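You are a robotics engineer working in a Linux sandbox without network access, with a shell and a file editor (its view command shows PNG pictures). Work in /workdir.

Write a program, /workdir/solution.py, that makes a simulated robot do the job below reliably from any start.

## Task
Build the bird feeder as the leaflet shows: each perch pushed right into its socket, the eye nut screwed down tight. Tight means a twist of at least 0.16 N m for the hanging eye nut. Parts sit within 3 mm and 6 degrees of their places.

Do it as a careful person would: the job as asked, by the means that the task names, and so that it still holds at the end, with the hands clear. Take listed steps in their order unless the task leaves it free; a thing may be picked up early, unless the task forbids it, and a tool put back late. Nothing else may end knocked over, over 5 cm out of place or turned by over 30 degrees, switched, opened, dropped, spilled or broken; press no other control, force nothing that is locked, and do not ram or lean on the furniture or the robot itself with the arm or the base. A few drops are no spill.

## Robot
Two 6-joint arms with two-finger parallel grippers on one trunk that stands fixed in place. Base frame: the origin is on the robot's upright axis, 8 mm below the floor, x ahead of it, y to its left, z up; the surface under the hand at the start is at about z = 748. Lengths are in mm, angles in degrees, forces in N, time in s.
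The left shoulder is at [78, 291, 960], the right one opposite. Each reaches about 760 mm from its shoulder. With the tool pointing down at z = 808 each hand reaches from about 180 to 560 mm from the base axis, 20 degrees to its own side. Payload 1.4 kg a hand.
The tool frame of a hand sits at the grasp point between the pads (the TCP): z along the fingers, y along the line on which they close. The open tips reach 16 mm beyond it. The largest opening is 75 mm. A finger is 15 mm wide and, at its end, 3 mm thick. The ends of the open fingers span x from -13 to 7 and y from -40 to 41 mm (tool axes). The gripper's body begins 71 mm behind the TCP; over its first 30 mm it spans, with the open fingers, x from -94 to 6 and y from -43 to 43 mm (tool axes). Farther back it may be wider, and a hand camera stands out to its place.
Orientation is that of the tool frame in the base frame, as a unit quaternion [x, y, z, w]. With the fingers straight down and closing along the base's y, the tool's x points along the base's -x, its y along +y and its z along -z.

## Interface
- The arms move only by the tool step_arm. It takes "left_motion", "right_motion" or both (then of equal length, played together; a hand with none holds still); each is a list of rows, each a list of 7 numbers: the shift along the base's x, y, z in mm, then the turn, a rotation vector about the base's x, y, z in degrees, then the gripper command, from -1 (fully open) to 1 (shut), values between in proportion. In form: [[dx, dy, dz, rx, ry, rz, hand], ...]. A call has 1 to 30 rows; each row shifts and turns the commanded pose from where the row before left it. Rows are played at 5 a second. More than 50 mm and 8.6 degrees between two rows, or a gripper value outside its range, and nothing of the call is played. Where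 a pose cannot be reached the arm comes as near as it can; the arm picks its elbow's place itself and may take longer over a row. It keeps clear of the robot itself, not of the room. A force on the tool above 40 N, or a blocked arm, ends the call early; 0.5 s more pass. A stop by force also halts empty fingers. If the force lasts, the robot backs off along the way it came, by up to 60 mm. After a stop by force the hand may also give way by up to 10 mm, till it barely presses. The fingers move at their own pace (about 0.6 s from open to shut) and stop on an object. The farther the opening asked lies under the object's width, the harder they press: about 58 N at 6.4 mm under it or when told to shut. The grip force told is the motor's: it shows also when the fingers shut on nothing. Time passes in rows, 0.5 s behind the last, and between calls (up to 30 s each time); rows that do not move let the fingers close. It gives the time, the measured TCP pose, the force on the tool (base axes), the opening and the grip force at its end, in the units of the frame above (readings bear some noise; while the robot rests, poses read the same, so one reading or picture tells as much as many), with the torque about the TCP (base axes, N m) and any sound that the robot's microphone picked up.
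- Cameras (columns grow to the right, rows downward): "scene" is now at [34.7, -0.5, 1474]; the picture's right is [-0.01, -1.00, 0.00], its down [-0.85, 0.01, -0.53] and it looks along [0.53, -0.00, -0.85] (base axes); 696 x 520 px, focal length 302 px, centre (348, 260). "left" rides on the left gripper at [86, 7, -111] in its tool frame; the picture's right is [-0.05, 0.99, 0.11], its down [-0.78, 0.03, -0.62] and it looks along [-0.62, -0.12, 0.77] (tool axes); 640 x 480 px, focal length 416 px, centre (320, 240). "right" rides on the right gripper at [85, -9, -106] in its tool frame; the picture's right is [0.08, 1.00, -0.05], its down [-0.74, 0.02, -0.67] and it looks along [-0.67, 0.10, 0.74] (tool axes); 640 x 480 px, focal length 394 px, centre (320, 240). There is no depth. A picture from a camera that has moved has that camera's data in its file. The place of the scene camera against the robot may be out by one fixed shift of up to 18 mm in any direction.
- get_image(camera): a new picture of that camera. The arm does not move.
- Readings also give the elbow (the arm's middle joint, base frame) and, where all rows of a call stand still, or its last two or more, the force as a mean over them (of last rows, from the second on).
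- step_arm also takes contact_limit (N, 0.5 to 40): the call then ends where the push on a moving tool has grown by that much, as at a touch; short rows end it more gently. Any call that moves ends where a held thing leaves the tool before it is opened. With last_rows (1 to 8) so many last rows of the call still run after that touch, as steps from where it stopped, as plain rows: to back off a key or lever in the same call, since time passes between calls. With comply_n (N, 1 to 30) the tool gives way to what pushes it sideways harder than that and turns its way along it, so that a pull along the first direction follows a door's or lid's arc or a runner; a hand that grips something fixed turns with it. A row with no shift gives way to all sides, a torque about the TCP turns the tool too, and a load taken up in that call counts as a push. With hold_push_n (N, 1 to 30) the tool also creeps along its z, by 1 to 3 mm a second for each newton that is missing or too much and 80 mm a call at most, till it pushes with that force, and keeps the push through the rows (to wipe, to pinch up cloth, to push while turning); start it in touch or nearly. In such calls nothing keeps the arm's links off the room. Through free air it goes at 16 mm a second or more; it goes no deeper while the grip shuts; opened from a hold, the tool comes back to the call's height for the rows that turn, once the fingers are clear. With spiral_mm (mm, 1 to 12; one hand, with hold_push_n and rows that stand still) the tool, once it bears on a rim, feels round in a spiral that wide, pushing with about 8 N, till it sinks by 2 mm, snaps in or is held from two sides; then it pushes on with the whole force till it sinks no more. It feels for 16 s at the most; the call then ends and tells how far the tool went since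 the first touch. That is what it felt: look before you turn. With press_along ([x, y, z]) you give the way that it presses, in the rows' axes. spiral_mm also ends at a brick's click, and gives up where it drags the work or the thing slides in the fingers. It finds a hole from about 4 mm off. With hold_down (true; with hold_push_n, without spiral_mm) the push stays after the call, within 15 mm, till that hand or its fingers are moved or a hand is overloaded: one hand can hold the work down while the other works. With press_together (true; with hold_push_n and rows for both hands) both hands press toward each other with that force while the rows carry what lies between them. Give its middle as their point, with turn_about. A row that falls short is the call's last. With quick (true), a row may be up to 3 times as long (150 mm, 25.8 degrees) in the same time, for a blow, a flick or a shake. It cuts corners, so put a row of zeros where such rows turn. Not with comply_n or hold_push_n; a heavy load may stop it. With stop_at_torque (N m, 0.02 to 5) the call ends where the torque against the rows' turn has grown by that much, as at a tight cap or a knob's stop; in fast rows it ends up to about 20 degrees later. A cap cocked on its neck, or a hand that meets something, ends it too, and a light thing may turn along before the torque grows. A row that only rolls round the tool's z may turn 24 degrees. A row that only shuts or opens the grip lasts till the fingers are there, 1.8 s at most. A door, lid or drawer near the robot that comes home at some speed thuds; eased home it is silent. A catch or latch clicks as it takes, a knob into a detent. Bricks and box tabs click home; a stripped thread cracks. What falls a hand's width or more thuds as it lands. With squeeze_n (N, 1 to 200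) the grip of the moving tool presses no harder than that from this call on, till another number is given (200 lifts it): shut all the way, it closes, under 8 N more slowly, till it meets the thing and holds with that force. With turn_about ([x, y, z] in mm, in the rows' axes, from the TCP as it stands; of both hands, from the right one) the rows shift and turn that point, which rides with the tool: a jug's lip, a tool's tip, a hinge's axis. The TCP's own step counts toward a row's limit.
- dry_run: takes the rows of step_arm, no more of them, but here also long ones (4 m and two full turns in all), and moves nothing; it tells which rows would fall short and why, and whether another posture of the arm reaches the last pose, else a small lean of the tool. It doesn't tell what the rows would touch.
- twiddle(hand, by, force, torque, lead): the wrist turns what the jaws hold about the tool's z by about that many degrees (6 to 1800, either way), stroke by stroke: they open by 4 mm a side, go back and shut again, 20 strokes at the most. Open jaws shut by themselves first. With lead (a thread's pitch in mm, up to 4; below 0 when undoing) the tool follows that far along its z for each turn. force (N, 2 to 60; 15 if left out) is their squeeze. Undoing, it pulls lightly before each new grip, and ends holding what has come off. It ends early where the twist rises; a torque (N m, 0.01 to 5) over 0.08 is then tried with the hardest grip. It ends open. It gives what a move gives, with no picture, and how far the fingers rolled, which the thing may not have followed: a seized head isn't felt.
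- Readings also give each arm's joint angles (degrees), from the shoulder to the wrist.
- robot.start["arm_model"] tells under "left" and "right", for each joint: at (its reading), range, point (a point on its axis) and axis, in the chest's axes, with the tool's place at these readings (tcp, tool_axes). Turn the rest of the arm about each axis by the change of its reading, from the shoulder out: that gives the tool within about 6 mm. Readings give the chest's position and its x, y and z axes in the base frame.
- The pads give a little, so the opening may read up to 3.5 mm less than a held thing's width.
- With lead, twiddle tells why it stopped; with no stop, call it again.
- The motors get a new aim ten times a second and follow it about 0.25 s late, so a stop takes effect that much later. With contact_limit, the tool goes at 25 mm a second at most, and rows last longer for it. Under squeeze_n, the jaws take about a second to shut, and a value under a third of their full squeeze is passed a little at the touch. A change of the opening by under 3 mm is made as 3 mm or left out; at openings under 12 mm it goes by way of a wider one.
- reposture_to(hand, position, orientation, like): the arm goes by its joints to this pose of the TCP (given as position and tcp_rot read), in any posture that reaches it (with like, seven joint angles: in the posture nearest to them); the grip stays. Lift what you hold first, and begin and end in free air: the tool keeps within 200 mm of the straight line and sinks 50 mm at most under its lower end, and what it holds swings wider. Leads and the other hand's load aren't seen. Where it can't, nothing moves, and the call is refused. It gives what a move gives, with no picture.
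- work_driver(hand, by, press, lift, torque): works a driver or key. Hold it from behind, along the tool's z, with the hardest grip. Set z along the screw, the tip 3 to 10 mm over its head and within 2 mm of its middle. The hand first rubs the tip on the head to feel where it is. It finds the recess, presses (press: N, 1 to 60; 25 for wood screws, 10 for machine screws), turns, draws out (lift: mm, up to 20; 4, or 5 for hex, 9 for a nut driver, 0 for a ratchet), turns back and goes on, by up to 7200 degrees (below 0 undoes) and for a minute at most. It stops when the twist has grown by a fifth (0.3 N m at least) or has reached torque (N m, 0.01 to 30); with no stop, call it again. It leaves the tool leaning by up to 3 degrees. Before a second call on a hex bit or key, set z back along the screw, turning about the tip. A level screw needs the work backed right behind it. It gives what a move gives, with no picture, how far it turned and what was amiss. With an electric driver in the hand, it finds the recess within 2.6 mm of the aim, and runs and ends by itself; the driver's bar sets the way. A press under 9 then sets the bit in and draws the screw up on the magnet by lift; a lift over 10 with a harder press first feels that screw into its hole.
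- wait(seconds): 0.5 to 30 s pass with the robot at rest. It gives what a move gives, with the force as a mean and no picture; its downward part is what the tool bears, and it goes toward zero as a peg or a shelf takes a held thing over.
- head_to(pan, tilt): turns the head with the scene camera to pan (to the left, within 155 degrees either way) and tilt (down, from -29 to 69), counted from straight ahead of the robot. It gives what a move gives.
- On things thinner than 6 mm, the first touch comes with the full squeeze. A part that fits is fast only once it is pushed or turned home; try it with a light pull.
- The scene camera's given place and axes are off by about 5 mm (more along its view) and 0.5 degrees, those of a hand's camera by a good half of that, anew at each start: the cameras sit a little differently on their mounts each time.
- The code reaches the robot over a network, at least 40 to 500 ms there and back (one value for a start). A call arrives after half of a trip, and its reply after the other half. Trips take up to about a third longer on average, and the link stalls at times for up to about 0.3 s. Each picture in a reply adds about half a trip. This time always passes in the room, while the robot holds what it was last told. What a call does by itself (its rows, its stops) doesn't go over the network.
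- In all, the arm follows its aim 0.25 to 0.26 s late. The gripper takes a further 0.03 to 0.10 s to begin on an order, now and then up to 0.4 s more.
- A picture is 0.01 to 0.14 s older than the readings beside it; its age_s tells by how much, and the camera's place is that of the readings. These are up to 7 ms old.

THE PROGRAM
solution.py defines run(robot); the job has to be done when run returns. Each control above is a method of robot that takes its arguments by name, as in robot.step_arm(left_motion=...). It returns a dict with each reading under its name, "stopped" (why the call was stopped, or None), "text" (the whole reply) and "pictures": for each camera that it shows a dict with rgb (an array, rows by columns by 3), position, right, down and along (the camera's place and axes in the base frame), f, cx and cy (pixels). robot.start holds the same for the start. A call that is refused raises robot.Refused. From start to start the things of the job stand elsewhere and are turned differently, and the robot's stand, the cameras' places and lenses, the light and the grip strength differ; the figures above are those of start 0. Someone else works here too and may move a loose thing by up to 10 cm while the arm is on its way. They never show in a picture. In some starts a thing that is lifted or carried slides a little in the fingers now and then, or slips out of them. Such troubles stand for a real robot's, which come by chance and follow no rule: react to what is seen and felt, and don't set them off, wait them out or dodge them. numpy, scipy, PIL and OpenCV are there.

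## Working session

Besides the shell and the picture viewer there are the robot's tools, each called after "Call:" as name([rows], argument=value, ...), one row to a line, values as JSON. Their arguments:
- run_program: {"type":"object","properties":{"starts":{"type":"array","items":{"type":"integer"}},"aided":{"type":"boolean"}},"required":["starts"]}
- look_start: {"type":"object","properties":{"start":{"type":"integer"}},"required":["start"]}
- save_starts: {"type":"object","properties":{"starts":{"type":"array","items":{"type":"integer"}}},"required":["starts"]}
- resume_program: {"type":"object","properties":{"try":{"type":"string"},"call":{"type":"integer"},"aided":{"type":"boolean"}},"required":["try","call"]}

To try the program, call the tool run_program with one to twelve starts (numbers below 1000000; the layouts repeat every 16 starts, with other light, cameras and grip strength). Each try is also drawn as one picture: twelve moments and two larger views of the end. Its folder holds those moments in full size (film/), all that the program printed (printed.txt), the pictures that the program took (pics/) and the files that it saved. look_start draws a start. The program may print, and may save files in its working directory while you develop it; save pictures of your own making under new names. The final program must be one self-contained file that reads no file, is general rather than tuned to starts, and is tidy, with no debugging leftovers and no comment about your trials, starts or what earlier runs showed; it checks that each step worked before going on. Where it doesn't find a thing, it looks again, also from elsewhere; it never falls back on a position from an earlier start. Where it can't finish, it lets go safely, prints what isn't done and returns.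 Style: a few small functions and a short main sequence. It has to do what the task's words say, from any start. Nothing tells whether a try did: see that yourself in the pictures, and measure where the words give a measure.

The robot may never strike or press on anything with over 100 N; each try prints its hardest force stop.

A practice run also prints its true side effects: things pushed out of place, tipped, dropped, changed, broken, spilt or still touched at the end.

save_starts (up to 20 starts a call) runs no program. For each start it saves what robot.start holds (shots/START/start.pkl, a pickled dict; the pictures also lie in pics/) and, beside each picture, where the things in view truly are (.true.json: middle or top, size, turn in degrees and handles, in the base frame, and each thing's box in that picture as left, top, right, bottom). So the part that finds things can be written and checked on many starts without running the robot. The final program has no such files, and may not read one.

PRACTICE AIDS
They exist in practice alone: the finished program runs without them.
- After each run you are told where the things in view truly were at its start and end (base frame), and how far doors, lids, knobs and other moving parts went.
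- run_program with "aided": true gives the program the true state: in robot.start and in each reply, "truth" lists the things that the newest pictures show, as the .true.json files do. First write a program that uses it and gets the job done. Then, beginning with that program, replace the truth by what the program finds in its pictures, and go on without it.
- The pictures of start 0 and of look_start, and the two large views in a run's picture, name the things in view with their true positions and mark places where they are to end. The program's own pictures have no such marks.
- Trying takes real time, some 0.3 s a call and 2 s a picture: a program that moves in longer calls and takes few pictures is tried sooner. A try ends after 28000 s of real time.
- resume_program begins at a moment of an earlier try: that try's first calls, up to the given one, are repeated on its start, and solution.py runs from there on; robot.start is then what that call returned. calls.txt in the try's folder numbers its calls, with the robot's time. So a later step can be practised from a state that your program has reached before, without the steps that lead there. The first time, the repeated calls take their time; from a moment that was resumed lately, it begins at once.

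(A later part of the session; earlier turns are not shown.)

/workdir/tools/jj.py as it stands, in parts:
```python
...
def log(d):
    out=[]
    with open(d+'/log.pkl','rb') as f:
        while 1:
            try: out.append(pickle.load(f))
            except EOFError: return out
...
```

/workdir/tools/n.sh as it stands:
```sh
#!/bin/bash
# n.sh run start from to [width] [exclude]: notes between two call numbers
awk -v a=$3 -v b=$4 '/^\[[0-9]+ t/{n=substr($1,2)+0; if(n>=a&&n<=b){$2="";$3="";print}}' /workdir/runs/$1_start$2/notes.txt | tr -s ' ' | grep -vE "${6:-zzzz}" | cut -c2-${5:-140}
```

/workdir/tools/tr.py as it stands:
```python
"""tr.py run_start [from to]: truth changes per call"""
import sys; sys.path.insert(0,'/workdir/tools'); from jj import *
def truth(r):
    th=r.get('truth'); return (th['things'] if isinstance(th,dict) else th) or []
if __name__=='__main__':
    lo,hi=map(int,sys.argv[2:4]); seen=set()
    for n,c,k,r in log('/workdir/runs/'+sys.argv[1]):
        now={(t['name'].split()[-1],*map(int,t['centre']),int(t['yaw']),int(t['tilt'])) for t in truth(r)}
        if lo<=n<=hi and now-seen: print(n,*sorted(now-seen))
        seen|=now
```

Call:
run_program(starts=[144,145,146,147,148,149,150,151,152,153,154,159], aided=true)

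```text
start 144: the program ran to its end; ended at 1640 s after 792 calls; force stops 0; side effects: none; picture: runs/047_start144/film.png
truly, at the start (base frame, mm): feeder base middle [489.0, 36.0, 872.0], turned -95.0 degrees; seed cone middle [506.0, 286.0, 766.0], turned -88.0 degrees; port ring middle [655.0, 134.0, 777.0], turned 169.0 degrees; wooden perch middle [252.0, -49.0, 765.0], turned 51.0 degrees; wooden perch middle [282.0, -73.0, 765.0], turned 56.0 degrees; seed tube middle [401.0, 169.0, 773.0], turned -105.0 degrees; port ring middle [740.0, 235.0, 777.0], turned 173.0 degrees; wooden perch middle [311.0, -97.0, 765.0], turned 56.0 degrees; wooden perch middle [341.0, -120.0, 765.0], turned -129.0 degrees; seed tube middle [605.0, 255.0, 773.0], turned -61.0 degrees; tube lid middle [260.0, -266.0, 760.0], turned -158.0 degrees; rain roof middle [444.0, -171.0, 766.0], turned -118.0 degrees; hanging eye nut middle [365.0, -301.0, 756.0], turned 71.0 degrees; perch rest middle [297.0, -85.0, 756.0], turned -129.0 degrees
truly, at the end (base frame, mm): feeder base middle [491.0, 35.0, 872.0], turned -96.0 degrees; port ring middle [492.0, 35.0, 782.0], turned 81.0 degrees; wooden perch middle [502.0, 97.0, 862.0], turned 81.0 degrees; wooden perch middle [482.0, -30.0, 861.0], turned 80.0 degrees; seed tube middle [492.0, 35.0, 829.0], turned -81.0 degrees; port ring middle [492.0, 34.0, 876.0], turned 81.0 degrees; wooden perch middle [482.0, -28.0, 768.0], turned 80.0 degrees; wooden perch middle [502.0, 98.0, 768.0], turned -100.0 degrees; rain roof middle [492.0, 34.0, 965.0], turned -102.0 degrees; hanging eye nut middle [491.0, 35.0, 1005.0], turned -48.0 degrees
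The feeder is built.

start 145: the program ran to its end; ended at 1854 s after 745 calls; force stops 0; side effects: none; picture: runs/047_start145/film.png
truly, at the start (base frame, mm): feeder base middle [434.0, 95.0, 861.0], turned -92.0 degrees; seed cone middle [541.0, 338.0, 759.0], turned 156.0 degrees; port ring middle [755.0, 127.0, 770.0], turned 33.0 degrees; wooden perch middle [308.0, -173.0, 758.0], turned 52.0 degrees; wooden perch middle [338.0, -197.0, 758.0], turned -128.0 degrees; seed tube middle [554.0, -6.0, 767.0], turned -105.0 degrees; port ring middle [677.0, 252.0, 770.0], turned 76.0 degrees; wooden perch middle [368.0, -220.0, 758.0], turned -128.0 degrees; wooden perch middle [398.0, -244.0, 758.0], turned -128.0 degrees; seed tube middle [661.0, 48.0, 767.0], turned 75.0 degrees; tube lid middle [248.0, -391.0, 754.0], turned -1.0 degrees; rain roof middle [537.0, -166.0, 760.0], turned -12.0 degrees; hanging eye nut middle [493.0, -286.0, 750.0], turned 129.0 degrees; perch rest middle [353.0, -208.0, 750.0], turned -128.0 degrees
truly, at the end (base frame, mm): feeder base middle [433.0, 94.0, 861.0], turned -95.0 degrees; port ring middle [432.0, 94.0, 865.0], turned 96.0 degrees; wooden perch middle [425.0, 155.0, 851.0], turned 97.0 degrees; wooden perch middle [427.0, 155.0, 761.0], turned -84.0 degrees; seed tube middle [432.0, 94.0, 820.0], turned -87.0 degrees; port ring middle [432.0, 94.0, 775.0], turned 95.0 degrees; wooden perch middle [438.0, 33.0, 851.0], turned -84.0 degrees; wooden perch middle [437.0, 33.0, 761.0], turned -86.0 degrees; rain roof middle [433.0, 93.0, 950.0], turned -20.0 degrees; hanging eye nut middle [433.0, 94.0, 988.0], turned -38.0 degrees
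The feeder is built.

start 146: the program ran to its end; ended at 1810 s after 765 calls; force stops 0; side effects: none; picture: runs/047_start146/film.png
truly, at the start (base frame, mm): feeder base middle [492.0, 113.0, 861.0], turned 3.0 degrees; seed cone middle [430.0, 407.0, 757.0], turned -165.0 degrees; port ring middle [544.0, 505.0, 768.0], turned 66.0 degrees; wooden perch middle [431.0, -48.0, 755.0], turned 104.0 degrees; wooden perch middle [465.0, -30.0, 755.0], turned 99.0 degrees; seed tube middle [367.0, 202.0, 764.0], turned -98.0 degrees; port ring middle [575.0, 369.0, 768.0], turned -57.0 degrees; wooden perch middle [498.0, -12.0, 754.0], turned 88.0 degrees; wooden perch middle [537.0, -19.0, 755.0], turned 99.0 degrees; seed tube middle [563.0, -261.0, 764.0], turned -146.0 degrees; tube lid middle [471.0, 269.0, 751.0], turned 9.0 degrees; rain roof middle [638.0, -26.0, 757.0], turned -87.0 degrees; hanging eye nut middle [574.0, -158.0, 747.0], turned -18.0 degrees; perch rest middle [483.0, -28.0, 747.0], turned -81.0 degrees
truly, at the end (base frame, mm): feeder base middle [491.0, 116.0, 861.0], turned 2.0 degrees; port ring middle [544.0, 505.0, 768.0], turned 66.0 degrees; wooden perch middle [512.0, 173.0, 754.0], turned -126.0 degrees; wooden perch middle [466.0, -27.0, 756.0], turned 133.0 degrees; seed tube middle [367.0, 202.0, 764.0], turned -98.0 degrees; port ring middle [491.0, 116.0, 773.0], turned -139.0 degrees; wooden perch middle [438.0, 70.0, 757.0], turned 41.0 degrees; wooden perch middle [473.0, 56.0, 755.0], turned 73.0 degrees; seed tube middle [563.0, -261.0, 764.0], turned -146.0 degrees; tube lid middle [471.0, 269.0, 751.0], turned 9.0 degrees; rain roof middle [638.0, -26.0, 757.0], turned -87.0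 degrees; hanging eye nut middle [574.0, -158.0, 747.0], turned -18.0 degrees
Gave up at second perch: a perch cannot be taken again. Not done: second perch, lower tube, upper ring, third perch, fourth perch, lining up the perches, upper tube, lid, roof, eye nut, tightening the nut, finding the perches again, checking perch 1, checking perch 2, checking perch 3, checking perch 4

start 147: the program ran to its end; ended at 1612 s after 772 calls; force stops 0; side effects: none; picture: runs/047_start147/film.png
truly, at the start (base frame, mm): feeder base middle [528.0, 56.0, 877.0], turned 102.0 degrees; seed cone middle [348.0, 401.0, 766.0], turned 148.0 degrees; port ring middle [537.0, 329.0, 778.0], turned 7.0 degrees; wooden perch middle [415.0, -125.0, 763.0], turned -93.0 degrees; wooden perch middle [452.0, -127.0, 763.0], turned 87.0 degrees; seed tube middle [483.0, 235.0, 774.0], turned 26.0 degrees; port ring middle [490.0, 419.0, 778.0], turned 49.0 degrees; wooden perch middle [489.0, -129.0, 763.0], turned -93.0 degrees; wooden perch middle [527.0, -131.0, 763.0], turned -91.0 degrees; seed tube middle [445.0, 526.0, 774.0], turned -17.0 degrees; tube lid middle [607.0, -241.0, 760.0], turned -165.0 degrees; rain roof middle [435.0, -279.0, 767.0], turned 172.0 degrees; hanging eye nut middle [601.0, -124.0, 756.0], turned -21.0 degrees; perch rest middle [471.0, -128.0, 755.0], turned -93.0 degrees
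truly, at the end (base frame, mm): feeder base middle [524.0, 65.0, 877.0], turned 35.0 degrees; port ring middle [524.0, 65.0, 783.0], turned -135.0 degrees; wooden perch middle [475.0, 20.0, 866.0], turned 44.0 degrees; seed tube middle [524.0, 66.0, 832.0], turned -63.0 degrees; port ring middle [524.0, 66.0, 882.0], turned -137.0 degrees; wooden perch middle [476.0, 18.0, 768.0], turned -135.0 degrees; wooden perch middle [571.0, 113.0, 768.0], turned -135.0 degrees; rain roof middle [524.0, 64.0, 974.0], turned -161.0 degrees; hanging eye nut middle [524.0, 65.0, 1016.0], turned -134.0 degrees
The feeder is built.

start 148: the program ran to its end; ended at 1434 s after 665 calls; force stops 0; side effects: none; picture: runs/047_start148/film.png
truly, at the start (base frame, mm): feeder base middle [366.0, 108.0, 860.0], turned 155.0 degrees; seed cone middle [289.0, 362.0, 759.0], turned -154.0 degrees; port ring middle [401.0, 233.0, 770.0], turned 10.0 degrees; wooden perch middle [289.0, -93.0, 758.0], turned -91.0 degrees; wooden perch middle [327.0, -93.0, 758.0], turned 90.0 degrees; seed tube middle [410.0, 338.0, 766.0], turned -41.0 degrees; port ring middle [543.0, 164.0, 770.0], turned -8.0 degrees; wooden perch middle [366.0, -93.0, 758.0], turned 90.0 degrees; wooden perch middle [405.0, -93.0, 758.0], turned -90.0 degrees; seed tube middle [378.0, 466.0, 766.0], turned -98.0 degrees; tube lid middle [334.0, -221.0, 753.0], turned -171.0 degrees; rain roof middle [551.0, -13.0, 759.0], turned 153.0 degrees; hanging eye nut middle [498.0, -200.0, 749.0], turned 50.0 degrees; perch rest middle [347.0, -93.0, 750.0], turned -90.0 degrees
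truly, at the end (base frame, mm): feeder base middle [368.0, 111.0, 860.0], turned 154.0 degrees; port ring middle [368.0, 111.0, 774.0], turned -42.0 degrees; wooden perch middle [322.0, 152.0, 760.0], turned -42.0 degrees; wooden perch middle [253.0, 60.0, 746.0], turned 137.0 degrees; seed tube middle [369.0, 111.0, 819.0], turned 36.0 degrees; port ring middle [368.0, 112.0, 865.0], turned -53.0 degrees; wooden perch middle [414.0, 71.0, 760.0], turned 139.0 degrees; wooden perch middle [229.0, -35.0, 745.0], turned -22.0 degrees; seed tube middle [378.0, 466.0, 766.0], turned -98.0 degrees; tube lid middle [334.0, -221.0, 753.0], turned -171.0 degrees; rain roof middle [551.0, -13.0, 759.0], turned 153.0 degrees; hanging eye nut middle [498.0, -200.0, 749.0], turned 50.0 degrees
Gave up at third perch: there is no way to shift the perch. Not done: third perch, fourth perch, lining up the perches, upper tube, lid, roof, eye nut, tightening the nut, finding the perches again, checking perch 1, checking perch 2, checking perch 3, checking perch 4

start 149: the program ran to its end; ended at 1284 s after 672 calls; force stops 0; side effects: none; picture: runs/047_start149/film.png
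truly, at the start (base frame, mm): feeder base middle [456.0, -102.0, 863.0], turned 160.0 degrees; seed cone middle [420.0, 133.0, 754.0], turned -34.0 degrees; port ring middle [641.0, 149.0, 766.0], turned -70.0 degrees; wooden perch middle [374.0, -235.0, 753.0], turned 83.0 degrees; wooden perch middle [408.0, -240.0, 753.0], turned -101.0 degrees; seed tube middle [577.0, 6.0, 762.0], turned 85.0 degrees; port ring middle [702.0, -70.0, 766.0], turned 54.0 degrees; wooden perch middle [442.0, -244.0, 753.0], turned 83.0 degrees; wooden perch middle [476.0, -249.0, 753.0], turned 86.0 degrees; seed tube middle [454.0, 275.0, 762.0], turned -53.0 degrees; rain roof middle [621.0, -209.0, 755.0], turned -7.0 degrees; hanging eye nut middle [508.0, -394.0, 744.0], turned -52.0 degrees; perch rest middle [425.0, -242.0, 744.0], turned -97.0 degrees
truly, at the end (base frame, mm): feeder base middle [457.0, -102.0, 863.0], turned 157.0 degrees; port ring middle [456.0, -101.0, 868.0], turned -71.0 degrees; wooden perch middle [436.0, -39.0, 853.0], turned 107.0 degrees; wooden perch middle [437.0, -39.0, 756.0], turned -72.0 degrees; seed tube middle [457.0, -101.0, 820.0], turned 144.0 degrees; port ring middle [457.0, -102.0, 771.0], turned 108.0 degrees; wooden perch middle [478.0, -165.0, 756.0], turned 109.0 degrees; wooden perch middle [477.0, -164.0, 853.0], turned 107.0 degrees; rain roof middle [457.0, -102.0, 960.0], turned -30.0 degrees; hanging eye nut middle [457.0, -102.0, 1001.0], turned -159.0 degrees
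The feeder is built.

start 150: the program ran to its end; ended at 2949 s after 1462 calls; force stops 0; side effects: none; picture: runs/047_start150/film.png
truly, at the start (base frame, mm): feeder base middle [468.0, 106.0, 863.0], turned -20.0 degrees; seed cone middle [470.0, 240.0, 761.0], turned 110.0 degrees; port ring middle [495.0, 347.0, 772.0], turned -8.0 degrees; wooden perch middle [367.0, -160.0, 760.0], turned 83.0 degrees; wooden perch middle [406.0, -157.0, 760.0], turned 83.0 degrees; seed tube middle [372.0, 282.0, 768.0], turned 53.0 degrees; port ring middle [569.0, 298.0, 772.0], turned -104.0 degrees; wooden perch middle [442.0, -161.0, 760.0], turned -97.0 degrees; wooden perch middle [478.0, -165.0, 760.0], turned -97.0 degrees; seed tube middle [388.0, 447.0, 768.0], turned 16.0 degrees; tube lid middle [481.0, -275.0, 756.0], turned -40.0 degrees; rain roof middle [588.0, -110.0, 761.0], turned -44.0 degrees; hanging eye nut middle [706.0, -214.0, 752.0], turned -15.0 degrees; perch rest middle [424.0, -159.0, 752.0], turned -97.0 degrees
truly, at the end (base frame, mm): feeder base middle [466.0, 106.0, 863.0], turned -20.0 degrees; port ring middle [465.0, 106.0, 867.0], turned -83.0 degrees; wooden perch middle [457.0, 167.0, 853.0], turned 98.0 degrees; wooden perch middle [459.0, 167.0, 763.0], turned 97.0 degrees; seed tube middle [466.0, 106.0, 822.0], turned 29.0 degrees; port ring middle [466.0, 106.0, 777.0], turned -82.0 degrees; wooden perch middle [472.0, 45.0, 853.0], turned -84.0 degrees; wooden perch middle [475.0, 45.0, 763.0], turned -82.0 degrees; rain roof middle [466.0, 106.0, 953.0], turned -74.0 degrees; hanging eye nut middle [467.0, 106.0, 991.0], turned 127.0 degrees
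The feeder is built.

start 151: the program ran to its end; ended at 1614 s after 759 calls; force stops 1, the hardest at 40 N; side effects: none; picture: runs/047_start151/film.png
truly, at the start (base frame, mm): feeder base middle [504.0, -155.0, 858.0], turned -117.0 degrees; seed cone middle [341.0, -185.0, 756.0], turned -103.0 degrees; port ring middle [480.0, 238.0, 768.0], turned -62.0 degrees; wooden perch middle [336.0, -286.0, 756.0], turned 77.0 degrees; wooden perch middle [369.0, -294.0, 756.0], turned 77.0 degrees; seed tube middle [692.0, -189.0, 764.0], turned 159.0 degrees; port ring middle [686.0, 80.0, 768.0], turned 63.0 degrees; wooden perch middle [402.0, -301.0, 756.0], turned 74.0 degrees; wooden perch middle [435.0, -309.0, 756.0], turned 77.0 degrees; seed tube middle [487.0, 59.0, 764.0], turned 119.0 degrees; tube lid middle [536.0, -495.0, 751.0], turned 65.0 degrees; rain roof middle [583.0, -313.0, 757.0], turned 179.0 degrees; hanging eye nut middle [380.0, -392.0, 747.0], turned 102.0 degrees; perch rest middle [385.0, -298.0, 748.0], turned -103.0 degrees
truly, at the end (base frame, mm): feeder base middle [506.0, -147.0, 858.0], turned -133.0 degrees; port ring middle [505.0, -147.0, 862.0], turned -126.0 degrees; wooden perch middle [542.0, -97.0, 758.0], turned 54.0 degrees; wooden perch middle [541.0, -98.0, 848.0], turned 54.0 degrees; seed tube middle [505.0, -147.0, 817.0], turned 166.0 degrees; port ring middle [506.0, -147.0, 772.0], turned 54.0 degrees; wooden perch middle [469.0, -196.0, 849.0], turned 53.0 degrees; wooden perch middle [469.0, -197.0, 758.0], turned -127.0 degrees; rain roof middle [507.0, -147.0, 948.0], turned 140.0 degrees; hanging eye nut middle [507.0, -147.0, 986.0], turned 27.0 degrees
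The feeder is built.

start 152: the program ran to its end; ended at 1747 s after 854 calls; force stops 0; side effects: none; picture: runs/047_start152/film.png
truly, at the start (base frame, mm): feeder base middle [534.0, -105.0, 878.0], turned -14.0 degrees; seed cone middle [387.0, 74.0, 767.0], turned -107.0 degrees; port ring middle [477.0, 95.0, 779.0], turned -38.0 degrees; wooden perch middle [327.0, -226.0, 765.0], turned 76.0 degrees; wooden perch middle [360.0, -235.0, 765.0], turned 76.0 degrees; seed tube middle [725.0, 28.0, 775.0], turned 140.0 degrees; port ring middle [523.0, 262.0, 779.0], turned 159.0 degrees; wooden perch middle [393.0, -243.0, 765.0], turned -107.0 degrees; wooden perch middle [426.0, -251.0, 765.0], turned 76.0 degrees; seed tube middle [477.0, 389.0, 775.0], turned -90.0 degrees; tube lid middle [321.0, -405.0, 761.0], turned -110.0 degrees; rain roof middle [562.0, -343.0, 767.0], turned -88.0 degrees; hanging eye nut middle [432.0, -337.0, 757.0], turned 95.0 degrees; perch rest middle [376.0, -239.0, 756.0], turned -104.0 degrees
truly, at the end (base frame, mm): feeder base middle [537.0, -100.0, 878.0], turned -18.0 degrees; port ring middle [537.0, -99.0, 784.0], turned -105.0 degrees; wooden perch middle [555.0, -34.0, 769.0], turned 74.0 degrees; wooden perch middle [512.0, -161.0, 868.0], turned 70.0 degrees; seed tube middle [536.0, -99.0, 833.0], turned -174.0 degrees; port ring middle [536.0, -98.0, 883.0], turned 69.0 degrees; wooden perch middle [559.0, -35.0, 867.0], turned -110.0 degrees; wooden perch middle [520.0, -164.0, 769.0], turned 76.0 degrees; rain roof middle [536.0, -99.0, 976.0], turned -83.0 degrees; hanging eye nut middle [537.0, -100.0, 1018.0], turned -177.0 degrees
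The feeder is built.

start 153: the program ran to its end; ended at 2001 s after 910 calls; force stops 0; side effects: none; picture: runs/047_start153/film.png
truly, at the start (base frame, mm): feeder base middle [607.0, -66.0, 869.0], turned 177.0 degrees; seed cone middle [458.0, 197.0, 764.0], turned 119.0 degrees; port ring middle [586.0, 106.0, 776.0], turned 92.0 degrees; wooden perch middle [357.0, -230.0, 762.0], turned -94.0 degrees; wooden perch middle [394.0, -232.0, 762.0], turned -94.0 degrees; seed tube middle [425.0, 69.0, 772.0], turned 18.0 degrees; port ring middle [651.0, 257.0, 776.0], turned -111.0 degrees; wooden perch middle [431.0, -235.0, 762.0], turned -91.0 degrees; wooden perch middle [469.0, -237.0, 762.0], turned -94.0 degrees; seed tube middle [493.0, 344.0, 772.0], turned 63.0 degrees; tube lid middle [439.0, -128.0, 759.0], turned 166.0 degrees; rain roof middle [583.0, -257.0, 765.0], turned -98.0 degrees; hanging eye nut middle [461.0, -368.0, 755.0], turned -15.0 degrees; perch rest middle [413.0, -233.0, 754.0], turned -94.0 degrees
truly, at the end (base frame, mm): feeder base middle [610.0, -51.0, 869.0], turned 163.0 degrees; port ring middle [608.0, -51.0, 873.0], turned -106.0 degrees; wooden perch middle [625.0, 10.0, 766.0], turned -105.0 degrees; wooden perch middle [591.0, -112.0, 859.0], turned 73.0 degrees; seed tube middle [608.0, -51.0, 827.0], turned 29.0 degrees; port ring middle [609.0, -51.0, 781.0], turned 75.0 degrees; wooden perch middle [625.0, 10.0, 859.0], turned -105.0 degrees; wooden perch middle [592.0, -112.0, 766.0], turned -107.0 degrees; rain roof middle [609.0, -51.0, 961.0], turned -115.0 degrees; hanging eye nut middle [610.0, -51.0, 1001.0], turned 128.0 degrees
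The feeder is built.

start 154: the program ran to its end; ended at 1866 s after 778 calls; force stops 0; side effects: none; picture: runs/047_start154/film.png
truly, at the start (base frame, mm): feeder base middle [495.0, 115.0, 867.0], turned 114.0 degrees; seed cone middle [356.0, 462.0, 766.0], turned -29.0 degrees; port ring middle [686.0, 51.0, 777.0], turned 51.0 degrees; wooden perch middle [403.0, -45.0, 764.0], turned -73.0 degrees; wooden perch middle [437.0, -36.0, 764.0], turned 105.0 degrees; seed tube middle [612.0, 316.0, 773.0], turned -169.0 degrees; port ring middle [429.0, 323.0, 777.0], turned 169.0 degrees; wooden perch middle [471.0, -27.0, 764.0], turned -71.0 degrees; wooden perch middle [504.0, -17.0, 764.0], turned 105.0 degrees; seed tube middle [486.0, 415.0, 773.0], turned -74.0 degrees; tube lid middle [414.0, -273.0, 761.0], turned 38.0 degrees; rain roof middle [691.0, -199.0, 766.0], turned -82.0 degrees; hanging eye nut middle [684.0, -336.0, 757.0], turned -176.0 degrees; perch rest middle [454.0, -31.0, 756.0], turned -75.0 degrees
truly, at the end (base frame, mm): feeder base middle [493.0, 113.0, 867.0], turned 109.0 degrees; port ring middle [492.0, 113.0, 782.0], turned 63.0 degrees; wooden perch middle [464.0, 60.0, 858.0], turned 63.0 degrees; seed tube middle [491.0, 113.0, 827.0], turned 176.0 degrees; port ring middle [491.0, 114.0, 871.0], turned -116.0 degrees; wooden perch middle [465.0, 58.0, 768.0], turned -116.0 degrees; wooden perch middle [519.0, 168.0, 768.0], turned 63.0 degrees; rain roof middle [492.0, 113.0, 956.0], turned -57.0 degrees; hanging eye nut middle [493.0, 113.0, 995.0], turned 123.0 degrees
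The feeder is built.

start 159: the program ran to its end; ended at 1571 s after 741 calls; force stops 0; side effects: none; picture: runs/047_start159/film.png
truly, at the start (base frame, mm): feeder base middle [578.0, 270.0, 875.0], turned 103.0 degrees; seed cone middle [288.0, 269.0, 763.0], turned -51.0 degrees; port ring middle [420.0, 440.0, 775.0], turned 159.0 degrees; wooden perch middle [387.0, 16.0, 762.0], turned 130.0 degrees; wooden perch middle [415.0, 39.0, 762.0], turned 132.0 degrees; seed tube middle [265.0, 435.0, 771.0], turned 163.0 degrees; port ring middle [459.0, 575.0, 775.0], turned 44.0 degrees; wooden perch middle [442.0, 62.0, 762.0], turned 130.0 degrees; wooden perch middle [469.0, 85.0, 762.0], turned 134.0 degrees; seed tube middle [417.0, 234.0, 771.0], turned -5.0 degrees; tube lid middle [271.0, 569.0, 758.0], turned 4.0 degrees; rain roof middle [471.0, -133.0, 764.0], turned 51.0 degrees; hanging eye nut middle [578.0, 49.0, 753.0], turned 168.0 degrees; perch rest middle [428.0, 51.0, 753.0], turned -50.0 degrees
truly, at the end (base frame, mm): feeder base middle [539.0, 193.0, 875.0], turned 60.0 degrees; port ring middle [539.0, 192.0, 781.0], turned 54.0 degrees; wooden perch middle [500.0, 138.0, 765.0], turned 55.0 degrees; wooden perch middle [579.0, 246.0, 765.0], turned 53.0 degrees; seed tube middle [539.0, 192.0, 929.0], turned 14.0 degrees; port ring middle [538.0, 192.0, 879.0], turned -125.0 degrees; wooden perch middle [500.0, 138.0, 864.0], turned -125.0 degrees; seed tube middle [539.0, 192.0, 830.0], turned -50.0 degrees; rain roof middle [539.0, 192.0, 973.0], turned -41.0 degrees; hanging eye nut middle [539.0, 193.0, 1015.0], turned -177.0 degrees
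The feeder is built.
```

```bash
cd /workdir; grep -E "TROUBLE|DRAG|LOST|REFUSED|STOPPED|LAG|ASIDE" runs/047*/notes.txt | grep -v "held thing left" | cut -c15-190
```

```text
146/notes.txt:[21 t53 w89] LOST perch 0.65 0 [495.87 -22.89 759.18]
146/notes.txt:[191 t397 w671] STOPPED None ['right hand out of reach, approached as far as the arm can: row 15 (row 15: the arm would meet the other arm; short by 18.0 mm and 3
146/notes.txt:[191 t397 w671] REFUSED left
146/notes.txt:[191 t397 w672] REFUSED right
146/notes.txt:[213 t436 w758] TROUBLE a perch cannot be made out and has to be felt for
146/notes.txt:[236 t494 w823] TROUBLE the jaws missed the perch
146/notes.txt:[298 t634 w1087] STOPPED None ['right hand out of reach, approached as far as the arm can: row 16 (row 16: the arm would meet the other arm; short by 3.0 mm and 0
146/notes.txt:[298 t634 w1087] REFUSED left
146/notes.txt:[298 t634 w1088] REFUSED right
146/notes.txt:[320 t666 w1166] TROUBLE a perch cannot be made out and has to be felt for
146/notes.txt:[326 t684 w1183] LOST perch 0.32 0.58 [411.25 -46.81 751.06]
146/notes.txt:[326 t684 w1183] LOST perch 0.01 0.84 [805.62 440.78 751.1 ]
146/notes.txt:[371 t801 w1370] TROUBLE there is no way to shift the perch
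146/notes.txt:[377 t818 w1387] LOST perch 0.21 0.53 [446.52 -41.78 757.06]
146/notes.txt:[377 t818 w1387] LOST perch 0.04 0.88 [858.21 463.61 745.12]
146/notes.txt:[377 t818 w1387] LOST perch 0.02 0.85 [813.6  449.86 745.85]
146/notes.txt:[389 t864 w1457] LOST perch 0.1 0.89 [910.1  442.24 745.06]
146/notes.txt:[492 t1139 w2001] TROUBLE a perch cannot be made out and has to be felt for
146/notes.txt:[498 t1156 w2018] LOST perch 0.08 0.84 [812.97 559.64 745.6 ]
146/notes.txt:[571 t1352 w2303] STOPPED None ['right hand out of reach, approached as far as the arm can: row 30 (row 30: the arm would meet the other arm; short by 36.0 mm and
146/notes.txt:[573 t1354 w2305] TROUBLE a move ended early (out of reach)
146/notes.txt:[586 t1385 w2357] ASIDE perch 4.58 0 [550.   340.   743.44]
146/notes.txt:[663 t1555 w2811] TROUBLE a perch cannot be made out and has to be felt for
146/notes.txt:[669 t1572 w2828] LOST perch 0.07 0.68 [839.46 457.52 746.95]
146/notes.txt:[703 t1664 w2962] LOST perch -0.02 0.79 [274.23 485.   746.3 ]
146/notes.txt:[715 t1705 w3020] TROUBLE a perch cannot be taken again
146/notes.txt:[720 t1710 w3027] LOST perch -0.03 0.91 [834.13 458.76 741.32]
146/notes.txt:[756 t1807 w3163] TROUBLE a perch cannot be taken again
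147/notes.txt:[12 t32 w52] LOST perch 0.34 0.59 [ 534.63 -125.8   764.3 ]
148/notes.txt:[336 t682 w1310] TROUBLE a perch cannot be made out and has to be felt for
148/notes.txt:[356 t733 w1365] TROUBLE the jaws missed the perch
148/notes.txt:[455 t942 w1781] TROUBLE a perch cannot be made out and has to be felt for
148/notes.txt:[461 t961 w1799] LOST perch 0.1 0.9 [858.85 368.43 748.75]
148/notes.txt:[536 t1119 w2005] TROUBLE the jaws missed the perch
148/notes.txt:[541 t1128 w2016] LOST perch 0.03 0.83 [ 195.45 -410.64  746.91]
148/notes.txt:[583 t1241 w2180] TROUBLE there is no way to shift the perch
148/notes.txt:[588 t1247 w2188] LOST perch 0.07 0.72 [889.51 582.9  747.56]
148/notes.txt:[590 t1252 w2196] LOST perch 0.12 0.81 [907.78 373.16 750.91]
148/notes.txt:[637 t1375 w2384] LOST perch 0.13 0.62 [915.16 364.17 747.24]
148/notes.txt:[652 t1407 w2432] LOST perch 0.13 0.87 [250.03 291.11 747.12]
148/notes.txt:[660 t1431 w2465] TROUBLE there is no way to shift the perch
150/notes.txt:[137 t248 w423] TROUBLE the cone does not go in
150/notes.txt:[149 t274 w468] ASIDE cone 8.14 0 [410.   -50.   742.22]
150/notes.txt:[256 t457 w766] TROUBLE the cone does not go in
150/notes.txt:[268 t485 w812] ASIDE cone 14.22 0 [600.    40.   743.14]
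150/notes.txt:[364 t644 w1051] TROUBLE the cone does not go in
150/notes.txt:[376 t670 w1092] ASIDE cone 10.38 0 [490.   -40.   744.23]
150/notes.txt:[479 t847 w1369] TROUBLE the cone does not go in
150/notes.txt:[491 t874 w1408] ASIDE cone 8.96 0 [510.   -30.   744.53]
150/notes.txt:[606 t1090 w1755] TROUBLE the cone does not go in
150/notes.txt:[618 t1116 w1798] ASIDE cone 12.36 0 [380.   -30.   744.42]
150/notes.txt:[1204 t2407 w4615] TROUBLE the nut does not go in
150/notes.txt:[1216 t2439 w4664] ASIDE nut 12.95 0 [430.   -60.   754.89]
151/notes.txt:[23 t54 w99] LOST perch 0.0 0.66 [ 445.14 -241.7   756.95]
151/notes.txt:[712 t1510 w3516] STOPPED stopped in row 2 (left hand): the force on the tool passed its limit at 40 N (the readings are from after the stop); the commanded pose 
151/notes.txt:[714 t1512 w3521] TROUBLE a move ended early (stopped in row 2 (left hand): the force on the tool passed its limit at 40 N (the readings are from after the stop);
152/notes.txt:[25 t61 w120] LOST roof 0.92 0 [ 568.6  -343.44  759.04]
152/notes.txt:[223 t447 w840] TROUBLE the jaws missed the tube
152/notes.txt:[235 t480 w889] LOST perch 0.55 0 [ 371.45 -248.65  764.48]
152/notes.txt:[254 t530 w959] LOST nut 0.58 0 [ 424.53 -348.48  764.96]
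152/notes.txt:[444 t920 w1673] TROUBLE the jaws missed the perch
154/notes.txt:[454 t1075 w2192] TROUBLE the lid is not on its seat
159/notes.txt:[23 t58 w126] LOST perch 0.14 0.76 [461.13  97.26 764.29]
159/notes.txt:[40 t88 w169] DRAG [-40. -80.   0.] 15.1 left
```

```bash
cd /workdir && export OMP_NUM_THREADS=1 PYTHONPATH=$PYTHONPATH:/workdir; tools/n.sh 047 146 140 240 220; python tools/tr.py 047_start146 140 240 | cut -c1-220
```

```text
140 look139 left base:.76/6
140 look140 right base:.81/0
140 seek base [0.79]
140 look139 left ring:.86/0
140 look140 right ring:.84/4
140 seek ring [0.85]
140 watch [-0.45 0.74 0.2 0.38 -0.09 -0.2 ]
140 line up [-0.1 0.99 -6.1 ]
141 settle [-0.13 0.41 0.42 0.08 0.05 0.02]
141 thrust 2.92
142 pressed 4.25
143 entered 3.48 [-0.77 -0.47 -3.48]
145 look144 left base:.75/2
145 look145 right base:.82/0
145 seek base [0.78]
145 look144 left ring:.94/0
145 look145 right ring:.83/4
145 seek ring [0.88]
145 watch [-0.53 0.68 0.27 0.12 0.09 -0.32]
147 seat [ 0.19 -0.57 -0.18 0.01 0.31 -0.07]
152 look151 left base:.85/1
152 look152 right base:.84/1
152 seek base [0.84]
152 look151 left ring:.81/1
152 look152 right ring:.80/8
152 seek ring [0.81]
152 PLACED ring [ 0.02 -0.03 0.18] 0.48 -0.07
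152 CHECKPOINT lower_ring call 152
152 STEP first perch
152 PERCH 0 2.23 right
152 FETCH perch 3.44 right 105.95 35.0
155 look154 right base:.29/20! roof:.24/1! ring:.48/39! ring:.31/5! tube:.51/34! perch:.61/8 perch:.72/20 perch:.61/30 perch:.91/14
155 settle [-1.2 3.05 0.5 0.11 -0.11 0.38]
156 settle [-0.68 -0.08 -3.4 0.01 0.13 0.07]
157 look157 right perch:.67/57! perch:.83/12
157 seek perch [0.83]
158 settle [-1.85 -1.83 -0.78 -0.86 0.72 -0.02]
159 settle [-1.02 -1.3 -1.02 -0.58 0.2 0.05]
160 grip perch 6.6 [ 0.89 -0.55 -0.15 -0.46 -0.19 -0.05]
163 stand by -40.0 300 20 0.5
166 look165 right base:.77/21
166 look166 left base:.80/3 ring:.87/0
166 seek base [0.81]
166 slip [-3.53 -2.86 -9.33] 1.27 0.94
166 look166 left perch:.85/0
166 look165 right perch:.93/1
166 seek perch [0.89]
166 watch [-3.43 1.43 -1.44 0.04 -9.43 -2.54]
169 look168 right base:.84/5
169 look169 left base:.79/0 ring:.86/0
169 seek base [0.83]
169 slip [0. 0. 0.] 1.46 1.46
169 look169 left perch:.82/0
169 look168 right perch:.93/1
169 seek perch [0.87]
169 watch [-3.69 1.4 -1.4 0.01 -9.15 -2.42]
172 look171 left base:.84/10 roof:.94/2 ring:.78/1 tube:.72/8 perch:.83/6 perch:.83/33 perch:.79/9
172 settle [ 0.14 -2.02 1. -0.01 -0.23 -0.29]
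174 look173 left ring:.89/3
174 settle [ 0.74 1.12 -0.93 0.09 -0.24 -0.06]
175 grip ring 56.2 [-0.04 1.43 -1.39 0.05 -0.05 -0.02]
177 look176 right base:.90/2
177 look177 left base:.77/2 ring:.90/5
177 seek base [0.86]
177 slip [0. 0. 0.] 0.74 0.74
177 look177 left
177 look176 right perch:.92/0
177 seek perch [0.92]
177 watch [-3.75 1.43 -1.46 0.06 -8.97 -2.36]
178 settle [-1.13 1.62 0.72 -0.02 -0.06 0.03]
179 settle [-1.07 -0.41 0.81 -0.07 0.18 0.13]
181 look180 right base:.91/6
181 look181 left base:.78/0 ring:.91/2
181 seek base [0.87]
181 slip [0. 0. 0.] 0.71 0.71
181 look181 left
181 look180 right perch:.94/0
181 seek perch [0.94]
181 watch [-3.73 1.45 -1.49 0.01 -8.54 -2.28]
181 line up [0.49 4.36 1.21]
182 settle [ 0.74 1.22 0.08 0.33 0.07 -0.21]
182 thrust 1.11
183 pressed 5.98
184 entered 5.78 [-0.09 5.88 1.08]
186 look185 right base:.89/4
186 look186 left base:.76/0 ring:.87/2
186 seek base [0.84]
186 slip [ 0. -0.71 0. ] 0.7 0.69
186 look186 left
186 look185 right perch:.94/1
186 seek perch [0.94]
186 watch [-4.29 1.48 -1.61 0.01 -8.51 -2.22]
189 slid [-5.31 -1.06 -0.17]
191 STOPPED None ['right hand out of reach, approached as far as the arm can: row 15 (row 15: the arm would meet the other arm; short by 18.0 mm and 3.0 degrees)']
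191 REFUSED left
191 REFUSED right
191 DRY every row is in reach
192 DRY right hand would fall short: row 1 (row 1: the arm would mee
194 pushed [ 1.67 0.6 -0.62] 7.68
195 relaxed [-1.32 -0.12 -1.64]
197 pushed [ 1.97 -1.41 -0.16] 12.0
198 relaxed [-2.3 -1.29 -1.85]
200 pushed [ 1.87 -1.76 -0.99] 12.0
201 relaxed [-2.34 -1.26 -2.78]
207 stand by 20.0 190 20 0.84
209 aimed right
210 look210 right base:.76/4 ring:.73/4
210 seek base [0.75]
210 look210 right perch:.64/17
210 PERCHED -18.03 79.02 0.39
210 stand by -40.0 300 20 0.55
212 aimed left
213 look213 left base:.77/6 ring:.70/1
213 seek base [0.73]
213 look213 left perch:.82/24
213 PERCHED -5.89 78.22 0.53
213 TROUBLE a perch cannot be made out and has to be felt for
219 look219 scene base:.72/0 ring:.53/1 base:.71/0 ring:.61/5 base:.70/0 ring:.64/1
219 seek base [0.62 0.51 0.49]
221 look219 scene base:.71/0 roof:.91/0 ring:.52/0 ring:.84/0 lid:.86/0 tube:.92/0 tube:.87/0 perch:.93/1 perch:.84/2 perch:.96/2 nut:.89/0 perch:.33/8!
221 look221 scene base:.71/0 ring:.49/0! base:.70/0 ring:.62/4 base:.67/0 ring:.60/1
221 seek base [0.53 0.51 0.46]
223 look221 scene base:.70/0 roof:.92/0 ring:.62/4! ring:.83/0 lid:.91/0 tube:.91/0 tube:.87/0 perch:.99/1 perch:.84/3 perch:.82/3 nut:.82/0 perch:.49/19!
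223 look223 scene base:.68/0 ring:.54/0 base:.68/0 ring:.65/5 base:.69/0 ring:.66/2
223 seek base [0.61 0.51 0.49]
225 look223 scene base:.68/0 roof:.91/0 ring:.55/0 ring:.85/0 lid:.83/0 tube:.91/0 tube:.89/0 perch:1.00/2 perch:.68/2 perch:1.00/1 nut:.81/0 perch:.42/5!
225 PERCH 0 4.52 right
228 look227 right base:.73/4 roof:.95/30 ring:.63/1 ring:.82/1 tube:.71/6 perch:.93/6 perch:.31/1! perch:.91/11 perch:.35/0!
228 settle [ 2.43 1.54 3.13 0.37 -0.26 -0.05]
229 settle [ 0.63 -0.34 0.38 0.12 0.05 -0.06]
231 look230 right perch:.27/9!
231 settle [ 3.47 0.39 0.69 -0.01 -0.38 -0.13]
232 settle [ 0.19 -0.22 -1.41 -0.16 0.06 -0.17]
233 grip perch 0.0 [-0.47 -0.84 -2.47 -0.22 0.04 -0.17]
236 TROUBLE the jaws missed the perch
141 ('ring', 491, 112, 777, -100, 1)
142 ('ring', 491, 113, 775, -100, 0)
146 ('base', 492, 112, 861, 3, 0) ('ring', 492, 112, 773, -100, 0)
155 ('perch', 497, -12, 753, 87, 22)
156 ('perch', 494, -13, 753, 81, 43)
158 ('perch', 431, -48, 755, 104, 1) ('perch', 497, -13, 753, 82, 10)
159 ('perch', 464, -30, 755, 99, 0) ('perch', 536, -19, 755, 99, 0) ('rest', 482, -28, 747, -81, 0)
160 ('perch', 496, -13, 753, 84, 12)
161 ('perch', 431, -49, 755, 104, 1) ('perch', 464, -31, 755, 98, 0) ('perch', 493, -15, 792, 84, 11) ('perch', 536, -20, 755, 98, 0) ('rest', 482, -29, 747, -82, 0)
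163 ('perch', 476, 2, 770, 80, 22)
167 ('perch', 476, 18, 759, 81, 21)
175 ('ring', 491, 112, 773, -100, 0)
178 ('perch', 431, -49, 754, 104, 1) ('perch', 477, 26, 758, 81, 21)
179 ('perch', 478, 27, 758, 81, 21)
182 ('perch', 431, -50, 753, 104, 11) ('perch', 478, 33, 758, 81, 21) ('perch', 536, -21, 755, 98, 0)
183 ('perch', 479, 37, 760, 81, 21)
184 ('perch', 479, 37, 759, 81, 21)
188 ('perch', 479, 38, 760, 81, 21)
189 ('perch', 479, 44, 759, 81, 20) ('ring', 491, 113, 773, -100, 0)
191 ('cone', 492, 113, 761, 168, 0) ('perch', 479, 48, 759, 81, 21) ('ring', 491, 114, 773, -101, 0)
194 ('base', 491, 114, 861, 2, 0) ('cone', 491, 114, 761, 168, 0) ('perch', 479, 49, 759, 81, 20) ('ring', 490, 114, 773, -101, 0)
195 ('perch', 479, 48, 759, 81, 20) ('ring', 491, 115, 773, -101, 0)
197 ('perch', 478, 49, 758, 81, 20) ('ring', 491, 115, 773, -102, 0)
198 ('perch', 478, 47, 759, 80, 19)
200 ('cone', 492, 114, 761, 168, 0) ('perch', 478, 49, 758, 79, 20)
201 ('perch', 477, 48, 759, 79, 19)
202 ('perch', 477, 47, 759, 78, 18)
203 ('perch', 477, 47, 758, 78, 23)
204 ('perch', 431, -52, 753, 104, 11) ('perch', 464, -33, 755, 99, 0) ('perch', 476, 46, 757, 76, 23) ('perch', 536, -22, 755, 99, 0) ('rest', 482, -31, 747, -81, 0)
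205 ('base', 492, 115, 861, 2, 0) ('cone', 493, 114, 761, 168, 0) ('perch', 478, 46, 758, 76, 22) ('ring', 493, 115, 773, -101, 0)
206 ('perch', 478, 46, 757, 77, 23)
207 ('cone', 493, 115, 761, 168, 0) ('perch', 452, 60, 758, 54, 22) ('ring', 492, 115, 773, -126, 0)
```

```bash
cd /workdir && export OMP_NUM_THREADS=1 PYTHONPATH=$PYTHONPATH:/workdir; cat tools/jj.py; python - <<'E'
import sys; sys.path.insert(0,'/workdir/tools'); from refit import *
d='/workdir/runs/047_start146'
for n,c,k,r in log(d):
    if 187<=n<=212 and c!='get_image':
        rows={a:np.array(b) for a,b in k.items() if a.endswith('motion')}
        print(n,c,{a:(len(b),b.sum(0)[:6].round(1)) for a,b in rows.items()}, r.get('left_position'), r.get('right_position'), r.get('right_contact_force'))
        if n in (190,191,192,193): print(r['text'][:900])
E
grep -n -i "refus" runs/047_start146/calls.txt | head; sed -n 188,196p runs/047_start146/calls.txt | cut -c1-300
```

```text
"""jj.py run start arm from to : per step_arm call: rows, command - joints before, joint change, command - joints after"""
import sys,pickle; sys.path.insert(0,'/workdir/tools'); import dev,numpy as np
S=dev.load()
def log(d):
    out=[]
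    with open(d+'/log.pkl','rb') as f:
        while 1:
            try: out.append(pickle.load(f))
            except EOFError: return out
def series(run,start,name):
    import zlib; n0,_,z=pickle.load(open(f'/workdir/runs/{run}_start{start}/views.pkl','rb')); a=pickle.loads(zlib.decompress(z)).arms[name=='right']; aim=a.aim; q=a.joints; out=[]
    for n,c,k,r in log(f'/workdir/runs/{run}_start{start}'):
        if name+'_position' not in r or n<=n0: continue
        rows=k.get(name+'_motion'); q1=S.joint_angles(a.mount,a.reading(r))[0]
        if rows:
            cs=[S.joint_angles(a.mount,aim)[0]]
            for row in rows: aim=S.nudged(aim,np.r_[np.round(row[:3],1),np.round(row[3:6],2)]); cs.append(S.joint_angles(a.mount,aim)[0])
            out.append((n,np.array(cs),q,q1,r))
            if r['stopped'] or 'out of reach' in r['text']: aim=a.reading(r)
        if c=='reposture_to' and k['hand']==name: aim=S.pose(k['position'],S.Rotation.from_quat(k['orientation']).as_rotvec()/S.RAD)
        q=q1
    return out
if __name__=='__main__':
    run,start,name,lo,hi=sys.argv[1:6]; f=lambda v:' '.join(f'{x:5.2f}' for x in v)
    for n,cs,q,q1,r in series(run,start,name):
        if int(lo)<=n<=int(hi): print(n,len(cs)-1,f(cs[-1]-q),'|',f(q1-q),'|',f(cs[-1]-q1))
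187 dry_run {'right_motion': (3, array([ 3.7, 11.7,  6. ,  2.4, -1.2,  1. ])), 'left_motion': (3, array([-33.3,  -2.3, -31.2,   1.2,   8.6,  -1.2]))} None None None
188 step_arm {'right_motion': (3, array([ 3.7, 11.7,  6. ,  2.4, -1.2,  1. ])), 'left_motion': (3, array([-33.3,  -2.3, -31.2,   1.2,   8.6,  -1.2]))} [492.3, 101.7, 795.2] [471.5, 46.1, 781.5] [0.0, -0.7, -0.4]
189 step_arm {'right_motion': (5, array([-1.3, 15.1, -6. , -0.9,  1. , -0.6]))} [492.1, 102.7, 795.1] [473.8, 52.8, 780.0] [-9.9, -14.1, 1.9]
190 dry_run {'right_motion': (20, array([12.7, 56.9, 44.4, 12.4, -6.6,  6.4])), 'left_motion': (20, array([-51.7, -23.4, -20.9,  -2.3,  10.3,  -5.7]))} None None None
every row is in reach
191 step_arm {'right_motion': (20, array([12.7, 56.9, 44.4, 12.4, -6.6,  6.4])), 'left_motion': (20, array([-51.7, -23.4, -20.9,  -2.3,  10.3,  -5.7]))} [490.3, 100.9, 794.4] [473.1, 59.2, 780.4] [-7.7, -15.6, -0.9]
t: 396.9
left_position: [490.3, 100.9, 794.4]
left_tcp_rot: [0.448, 0.728, -0.243, 0.458]
left_contact_force: [3.6, 7.1, 4.9]
left_torque: [-0.8, -0.18, -0.28]
left_grip_width: 56.2
left_gripper_force: 34.3
left_joint angles: [14.0, 37.9, 0.0, 124.0, -35.1, 50.8, -28.9]
left_elbow: [237.1, 255.8, 1168.1]
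right_position: [473.1, 59.2, 780.4]
right_tcp_rot: [-0.617, 0.745, 0.152, 0.202]
right_contact_force: [-7.7, -15.6, -0.9]
right_torque: [0.85, -0.18, 0.2]
right_grip_width: 6.6
right_gripper_force: 42.6
right_joint angles: [38.4, 58.2, 0.0, 65.1, 33.0, 72.4, -37.2]
right_elbow: [251.8, -148.1, 1099.0]
right hand out of reach, approached as far as the arm can: row 15 (row 15: the arm would meet the other arm; short by 18.0 mm and 3.0 degrees)
left joints allow a turn about the tool's z of: [0.0, -150.0]
right joints allow a turn about the tool's z of: [160.0, -20.0]
chest position: [-0.1
192 dry_run {'right_motion': (20, array([-2.6, -9.3, -8.9, -1.3,  1.3, -0.8])), 'left_motion': (20, array([16.2,  2.3,  8.7, -0.4, -3.4,  0.8]))} None None None
right hand would fall short: row 1 (row 1: the arm would meet the other arm; short by 4.0 mm and 1.0 degrees; another posture of the arm reaches the last pose)
193 dry_run {'right_motion': (20, array([ -4. , -21.1, -17.1,  -3.6,   2.6,  -1.9])), 'left_motion': (20, array([29.7,  5.4, 16.1, -0.4, -6.2,  1.9]))} None None None
every row is in reach
194 step_arm {'right_motion': (20, array([ -4. , -21.1, -17.1,  -3.6,   2.6,  -1.9])), 'left_motion': (20, array([29.7,  5.4, 16.1, -0.4, -6.2,  1.9]))} [491.4, 103.4, 794.6] [473.7, 59.2, 779.7] [-4.2, -10.7, 4.5]
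195 step_arm {'right_motion': (5, array([ -8.6, -48.7, -29.1,  -9.8,   5.7,  -3.8])), 'left_motion': (5, array([ 52.5,  18.7,  35.2,   0.1, -11.4,   4.9]))} [495.1, 108.7, 795.7] [475.3, 54.8, 778.4] [1.8, 0.8, 3.7]
196 dry_run {'right_motion': (20, array([13.9, 71.5, 44.4, 13.6, -7.4,  5.8])), 'left_motion': (20, array([-79.4, -19.1, -50.8,  -0.2,  18. ,  -6.4]))} None None None
197 step_arm {'right_motion': (20, array([13.9, 71.5, 44.4, 13.6, -7.4,  5.8])), 'left_motion': (20, array([-79.4, -19.1, -50.8,  -0.2,  18. ,  -6.4]))} [490.7, 102.7, 793.8] [475.4, 59.7, 780.0] [0.6, -9.3, 3.3]
198 step_arm {'right_motion': (5, array([-12.2, -71. , -44.2, -14.3,   8. ,  -6.3])), 'left_motion': (5, array([ 78.7,  18.4,  50.1,  -0.2, -17.7,   5.7]))} [495.1, 108.0, 795.7] [476.5, 53.7, 777.9] [1.1, -1.4, 2.8]
199 dry_run {'right_motion': (20, array([13.6, 70.3, 42.3, 13.4, -6.9,  5.4])), 'left_motion': (20, array([-78.4, -19. , -50. ,   0. ,  17.6,  -6.1]))} None None None
200 step_arm {'right_motion': (20, array([13.6, 70.3, 42.3, 13.4, -6.9,  5.4])), 'left_motion': (20, array([-78.4, -19. , -50. ,   0. ,  17.6,  -6.1]))} [490.2, 103.1, 793.2] [475.8, 59.6, 779.0] [-7.0, -13.9, 1.8]
201 step_arm {'right_motion': (5, array([-13.2, -70.4, -43.3, -13.8,   7.9,  -6.5])), 'left_motion': (5, array([ 77.9,  19.4,  49.4,  -0.3, -17.7,   5.6]))} [495.2, 109.0, 795.4] [476.5, 53.8, 776.8] [-8.2, -5.8, 4.3]
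202 step_arm {'right_motion': (3, array([ 0.6, -5.9, -2.4, -1.6,  1. , -1.3]))} [495.2, 109.0, 795.3] [477.5, 52.2, 776.9] [-4.2, -3.5, 4.9]
203 step_arm {'right_motion': (2, array([0., 0., 0., 0., 0., 0.]))} [495.2, 109.0, 795.3] [476.6, 43.7, 768.8] [-3.4, -4.2, 2.0]
204 step_arm {'right_motion': (7, array([  2.8, -34.1,  66.6,  -2.6,   0.4,  -2.1]))} [495.2, 109.0, 795.3] [467.6, 4.1, 812.0] [5.7, 5.1, -1.6]
205 step_arm {'left_motion': (3, array([ 5. ,  5.9,  2.1,  0.5, -0.8,  0.9]))} [497.5, 110.1, 795.8] [467.5, 4.0, 811.8] [2.9, 2.5, -1.1]
206 step_arm {'left_motion': (2, array([0., 0., 0., 0., 0., 0.]))} [505.8, 112.4, 800.5] [467.5, 4.0, 811.8] [3.6, 3.7, -1.7]
207 step_arm {'left_motion': (7, array([-22.6,  59.9,  38.2,   0.6,  -1.8,   1. ]))} [493.0, 173.8, 838.5] [467.5, 4.0, 811.8] [4.4, 2.3, 0.0]
208 step_arm {'right_motion': (23, array([-48.1,  44.4, -22.8,  26.1, -26.9, -48.5]))} [492.9, 173.9, 838.2] [427.8, 48.9, 803.0] [1.6, 1.0, 1.2]
209 reposture_to {} [492.9, 173.9, 838.2] [428.5, 48.6, 803.7] [-0.6, -0.2, -0.4]
211 step_arm {'left_motion': (8, array([-113.6,  -33.3,   20.9,   12.3,   12.6,   18.7]))} [378.6, 143.1, 860.6] [428.6, 48.5, 803.6] [-0.5, 0.6, -0.7]
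212 reposture_to {} [378.2, 143.5, 860.1] [428.6, 48.5, 803.6] [0.5, -0.7, 0.6]
188 391.5 s step_arm
189 393.1 s step_arm
190 393.2 s dry_run
191 396.9 s step_arm
192 397.2 s dry_run
193 397.3 s dry_run
194 401.9 s step_arm
195 403.6 s step_arm
196 403.8 s dry_run
```

```bash
cd /workdir && export OMP_NUM_THREADS=1 PYTHONPATH=$PYTHONPATH:/workdir; python - <<'E'
import sys; sys.path.insert(0,'/workdir/tools'); from refit import *
for d in sorted(glob.glob('/workdir/runs/0*')):
    if not os.path.exists(d+'/log.pkl'): continue
    t=0
    try: L=log(d)
    except Exception: continue
    for n,c,k,r in L:
        if c=='step_arm' and 'out of reach' in r['text']:
            print(d[-12:],n,{a[0]:len(b) for a,b in k.items() if a.endswith('motion')},'%.1f'%(r['t']-t),r['stopped'],[l.replace('out of reach, approached as far as the arm can','').replace('the arm would ','')[:170] for l in r['text'].splitlines() if 'out of reach' in l or 'last' in l])
        t=r.get('t',t)
E
```

```text
Traceback (most recent call last):
  File "<stdin>", line 7, in <module>
ValueError: too many values to unpack (expected 4)
```

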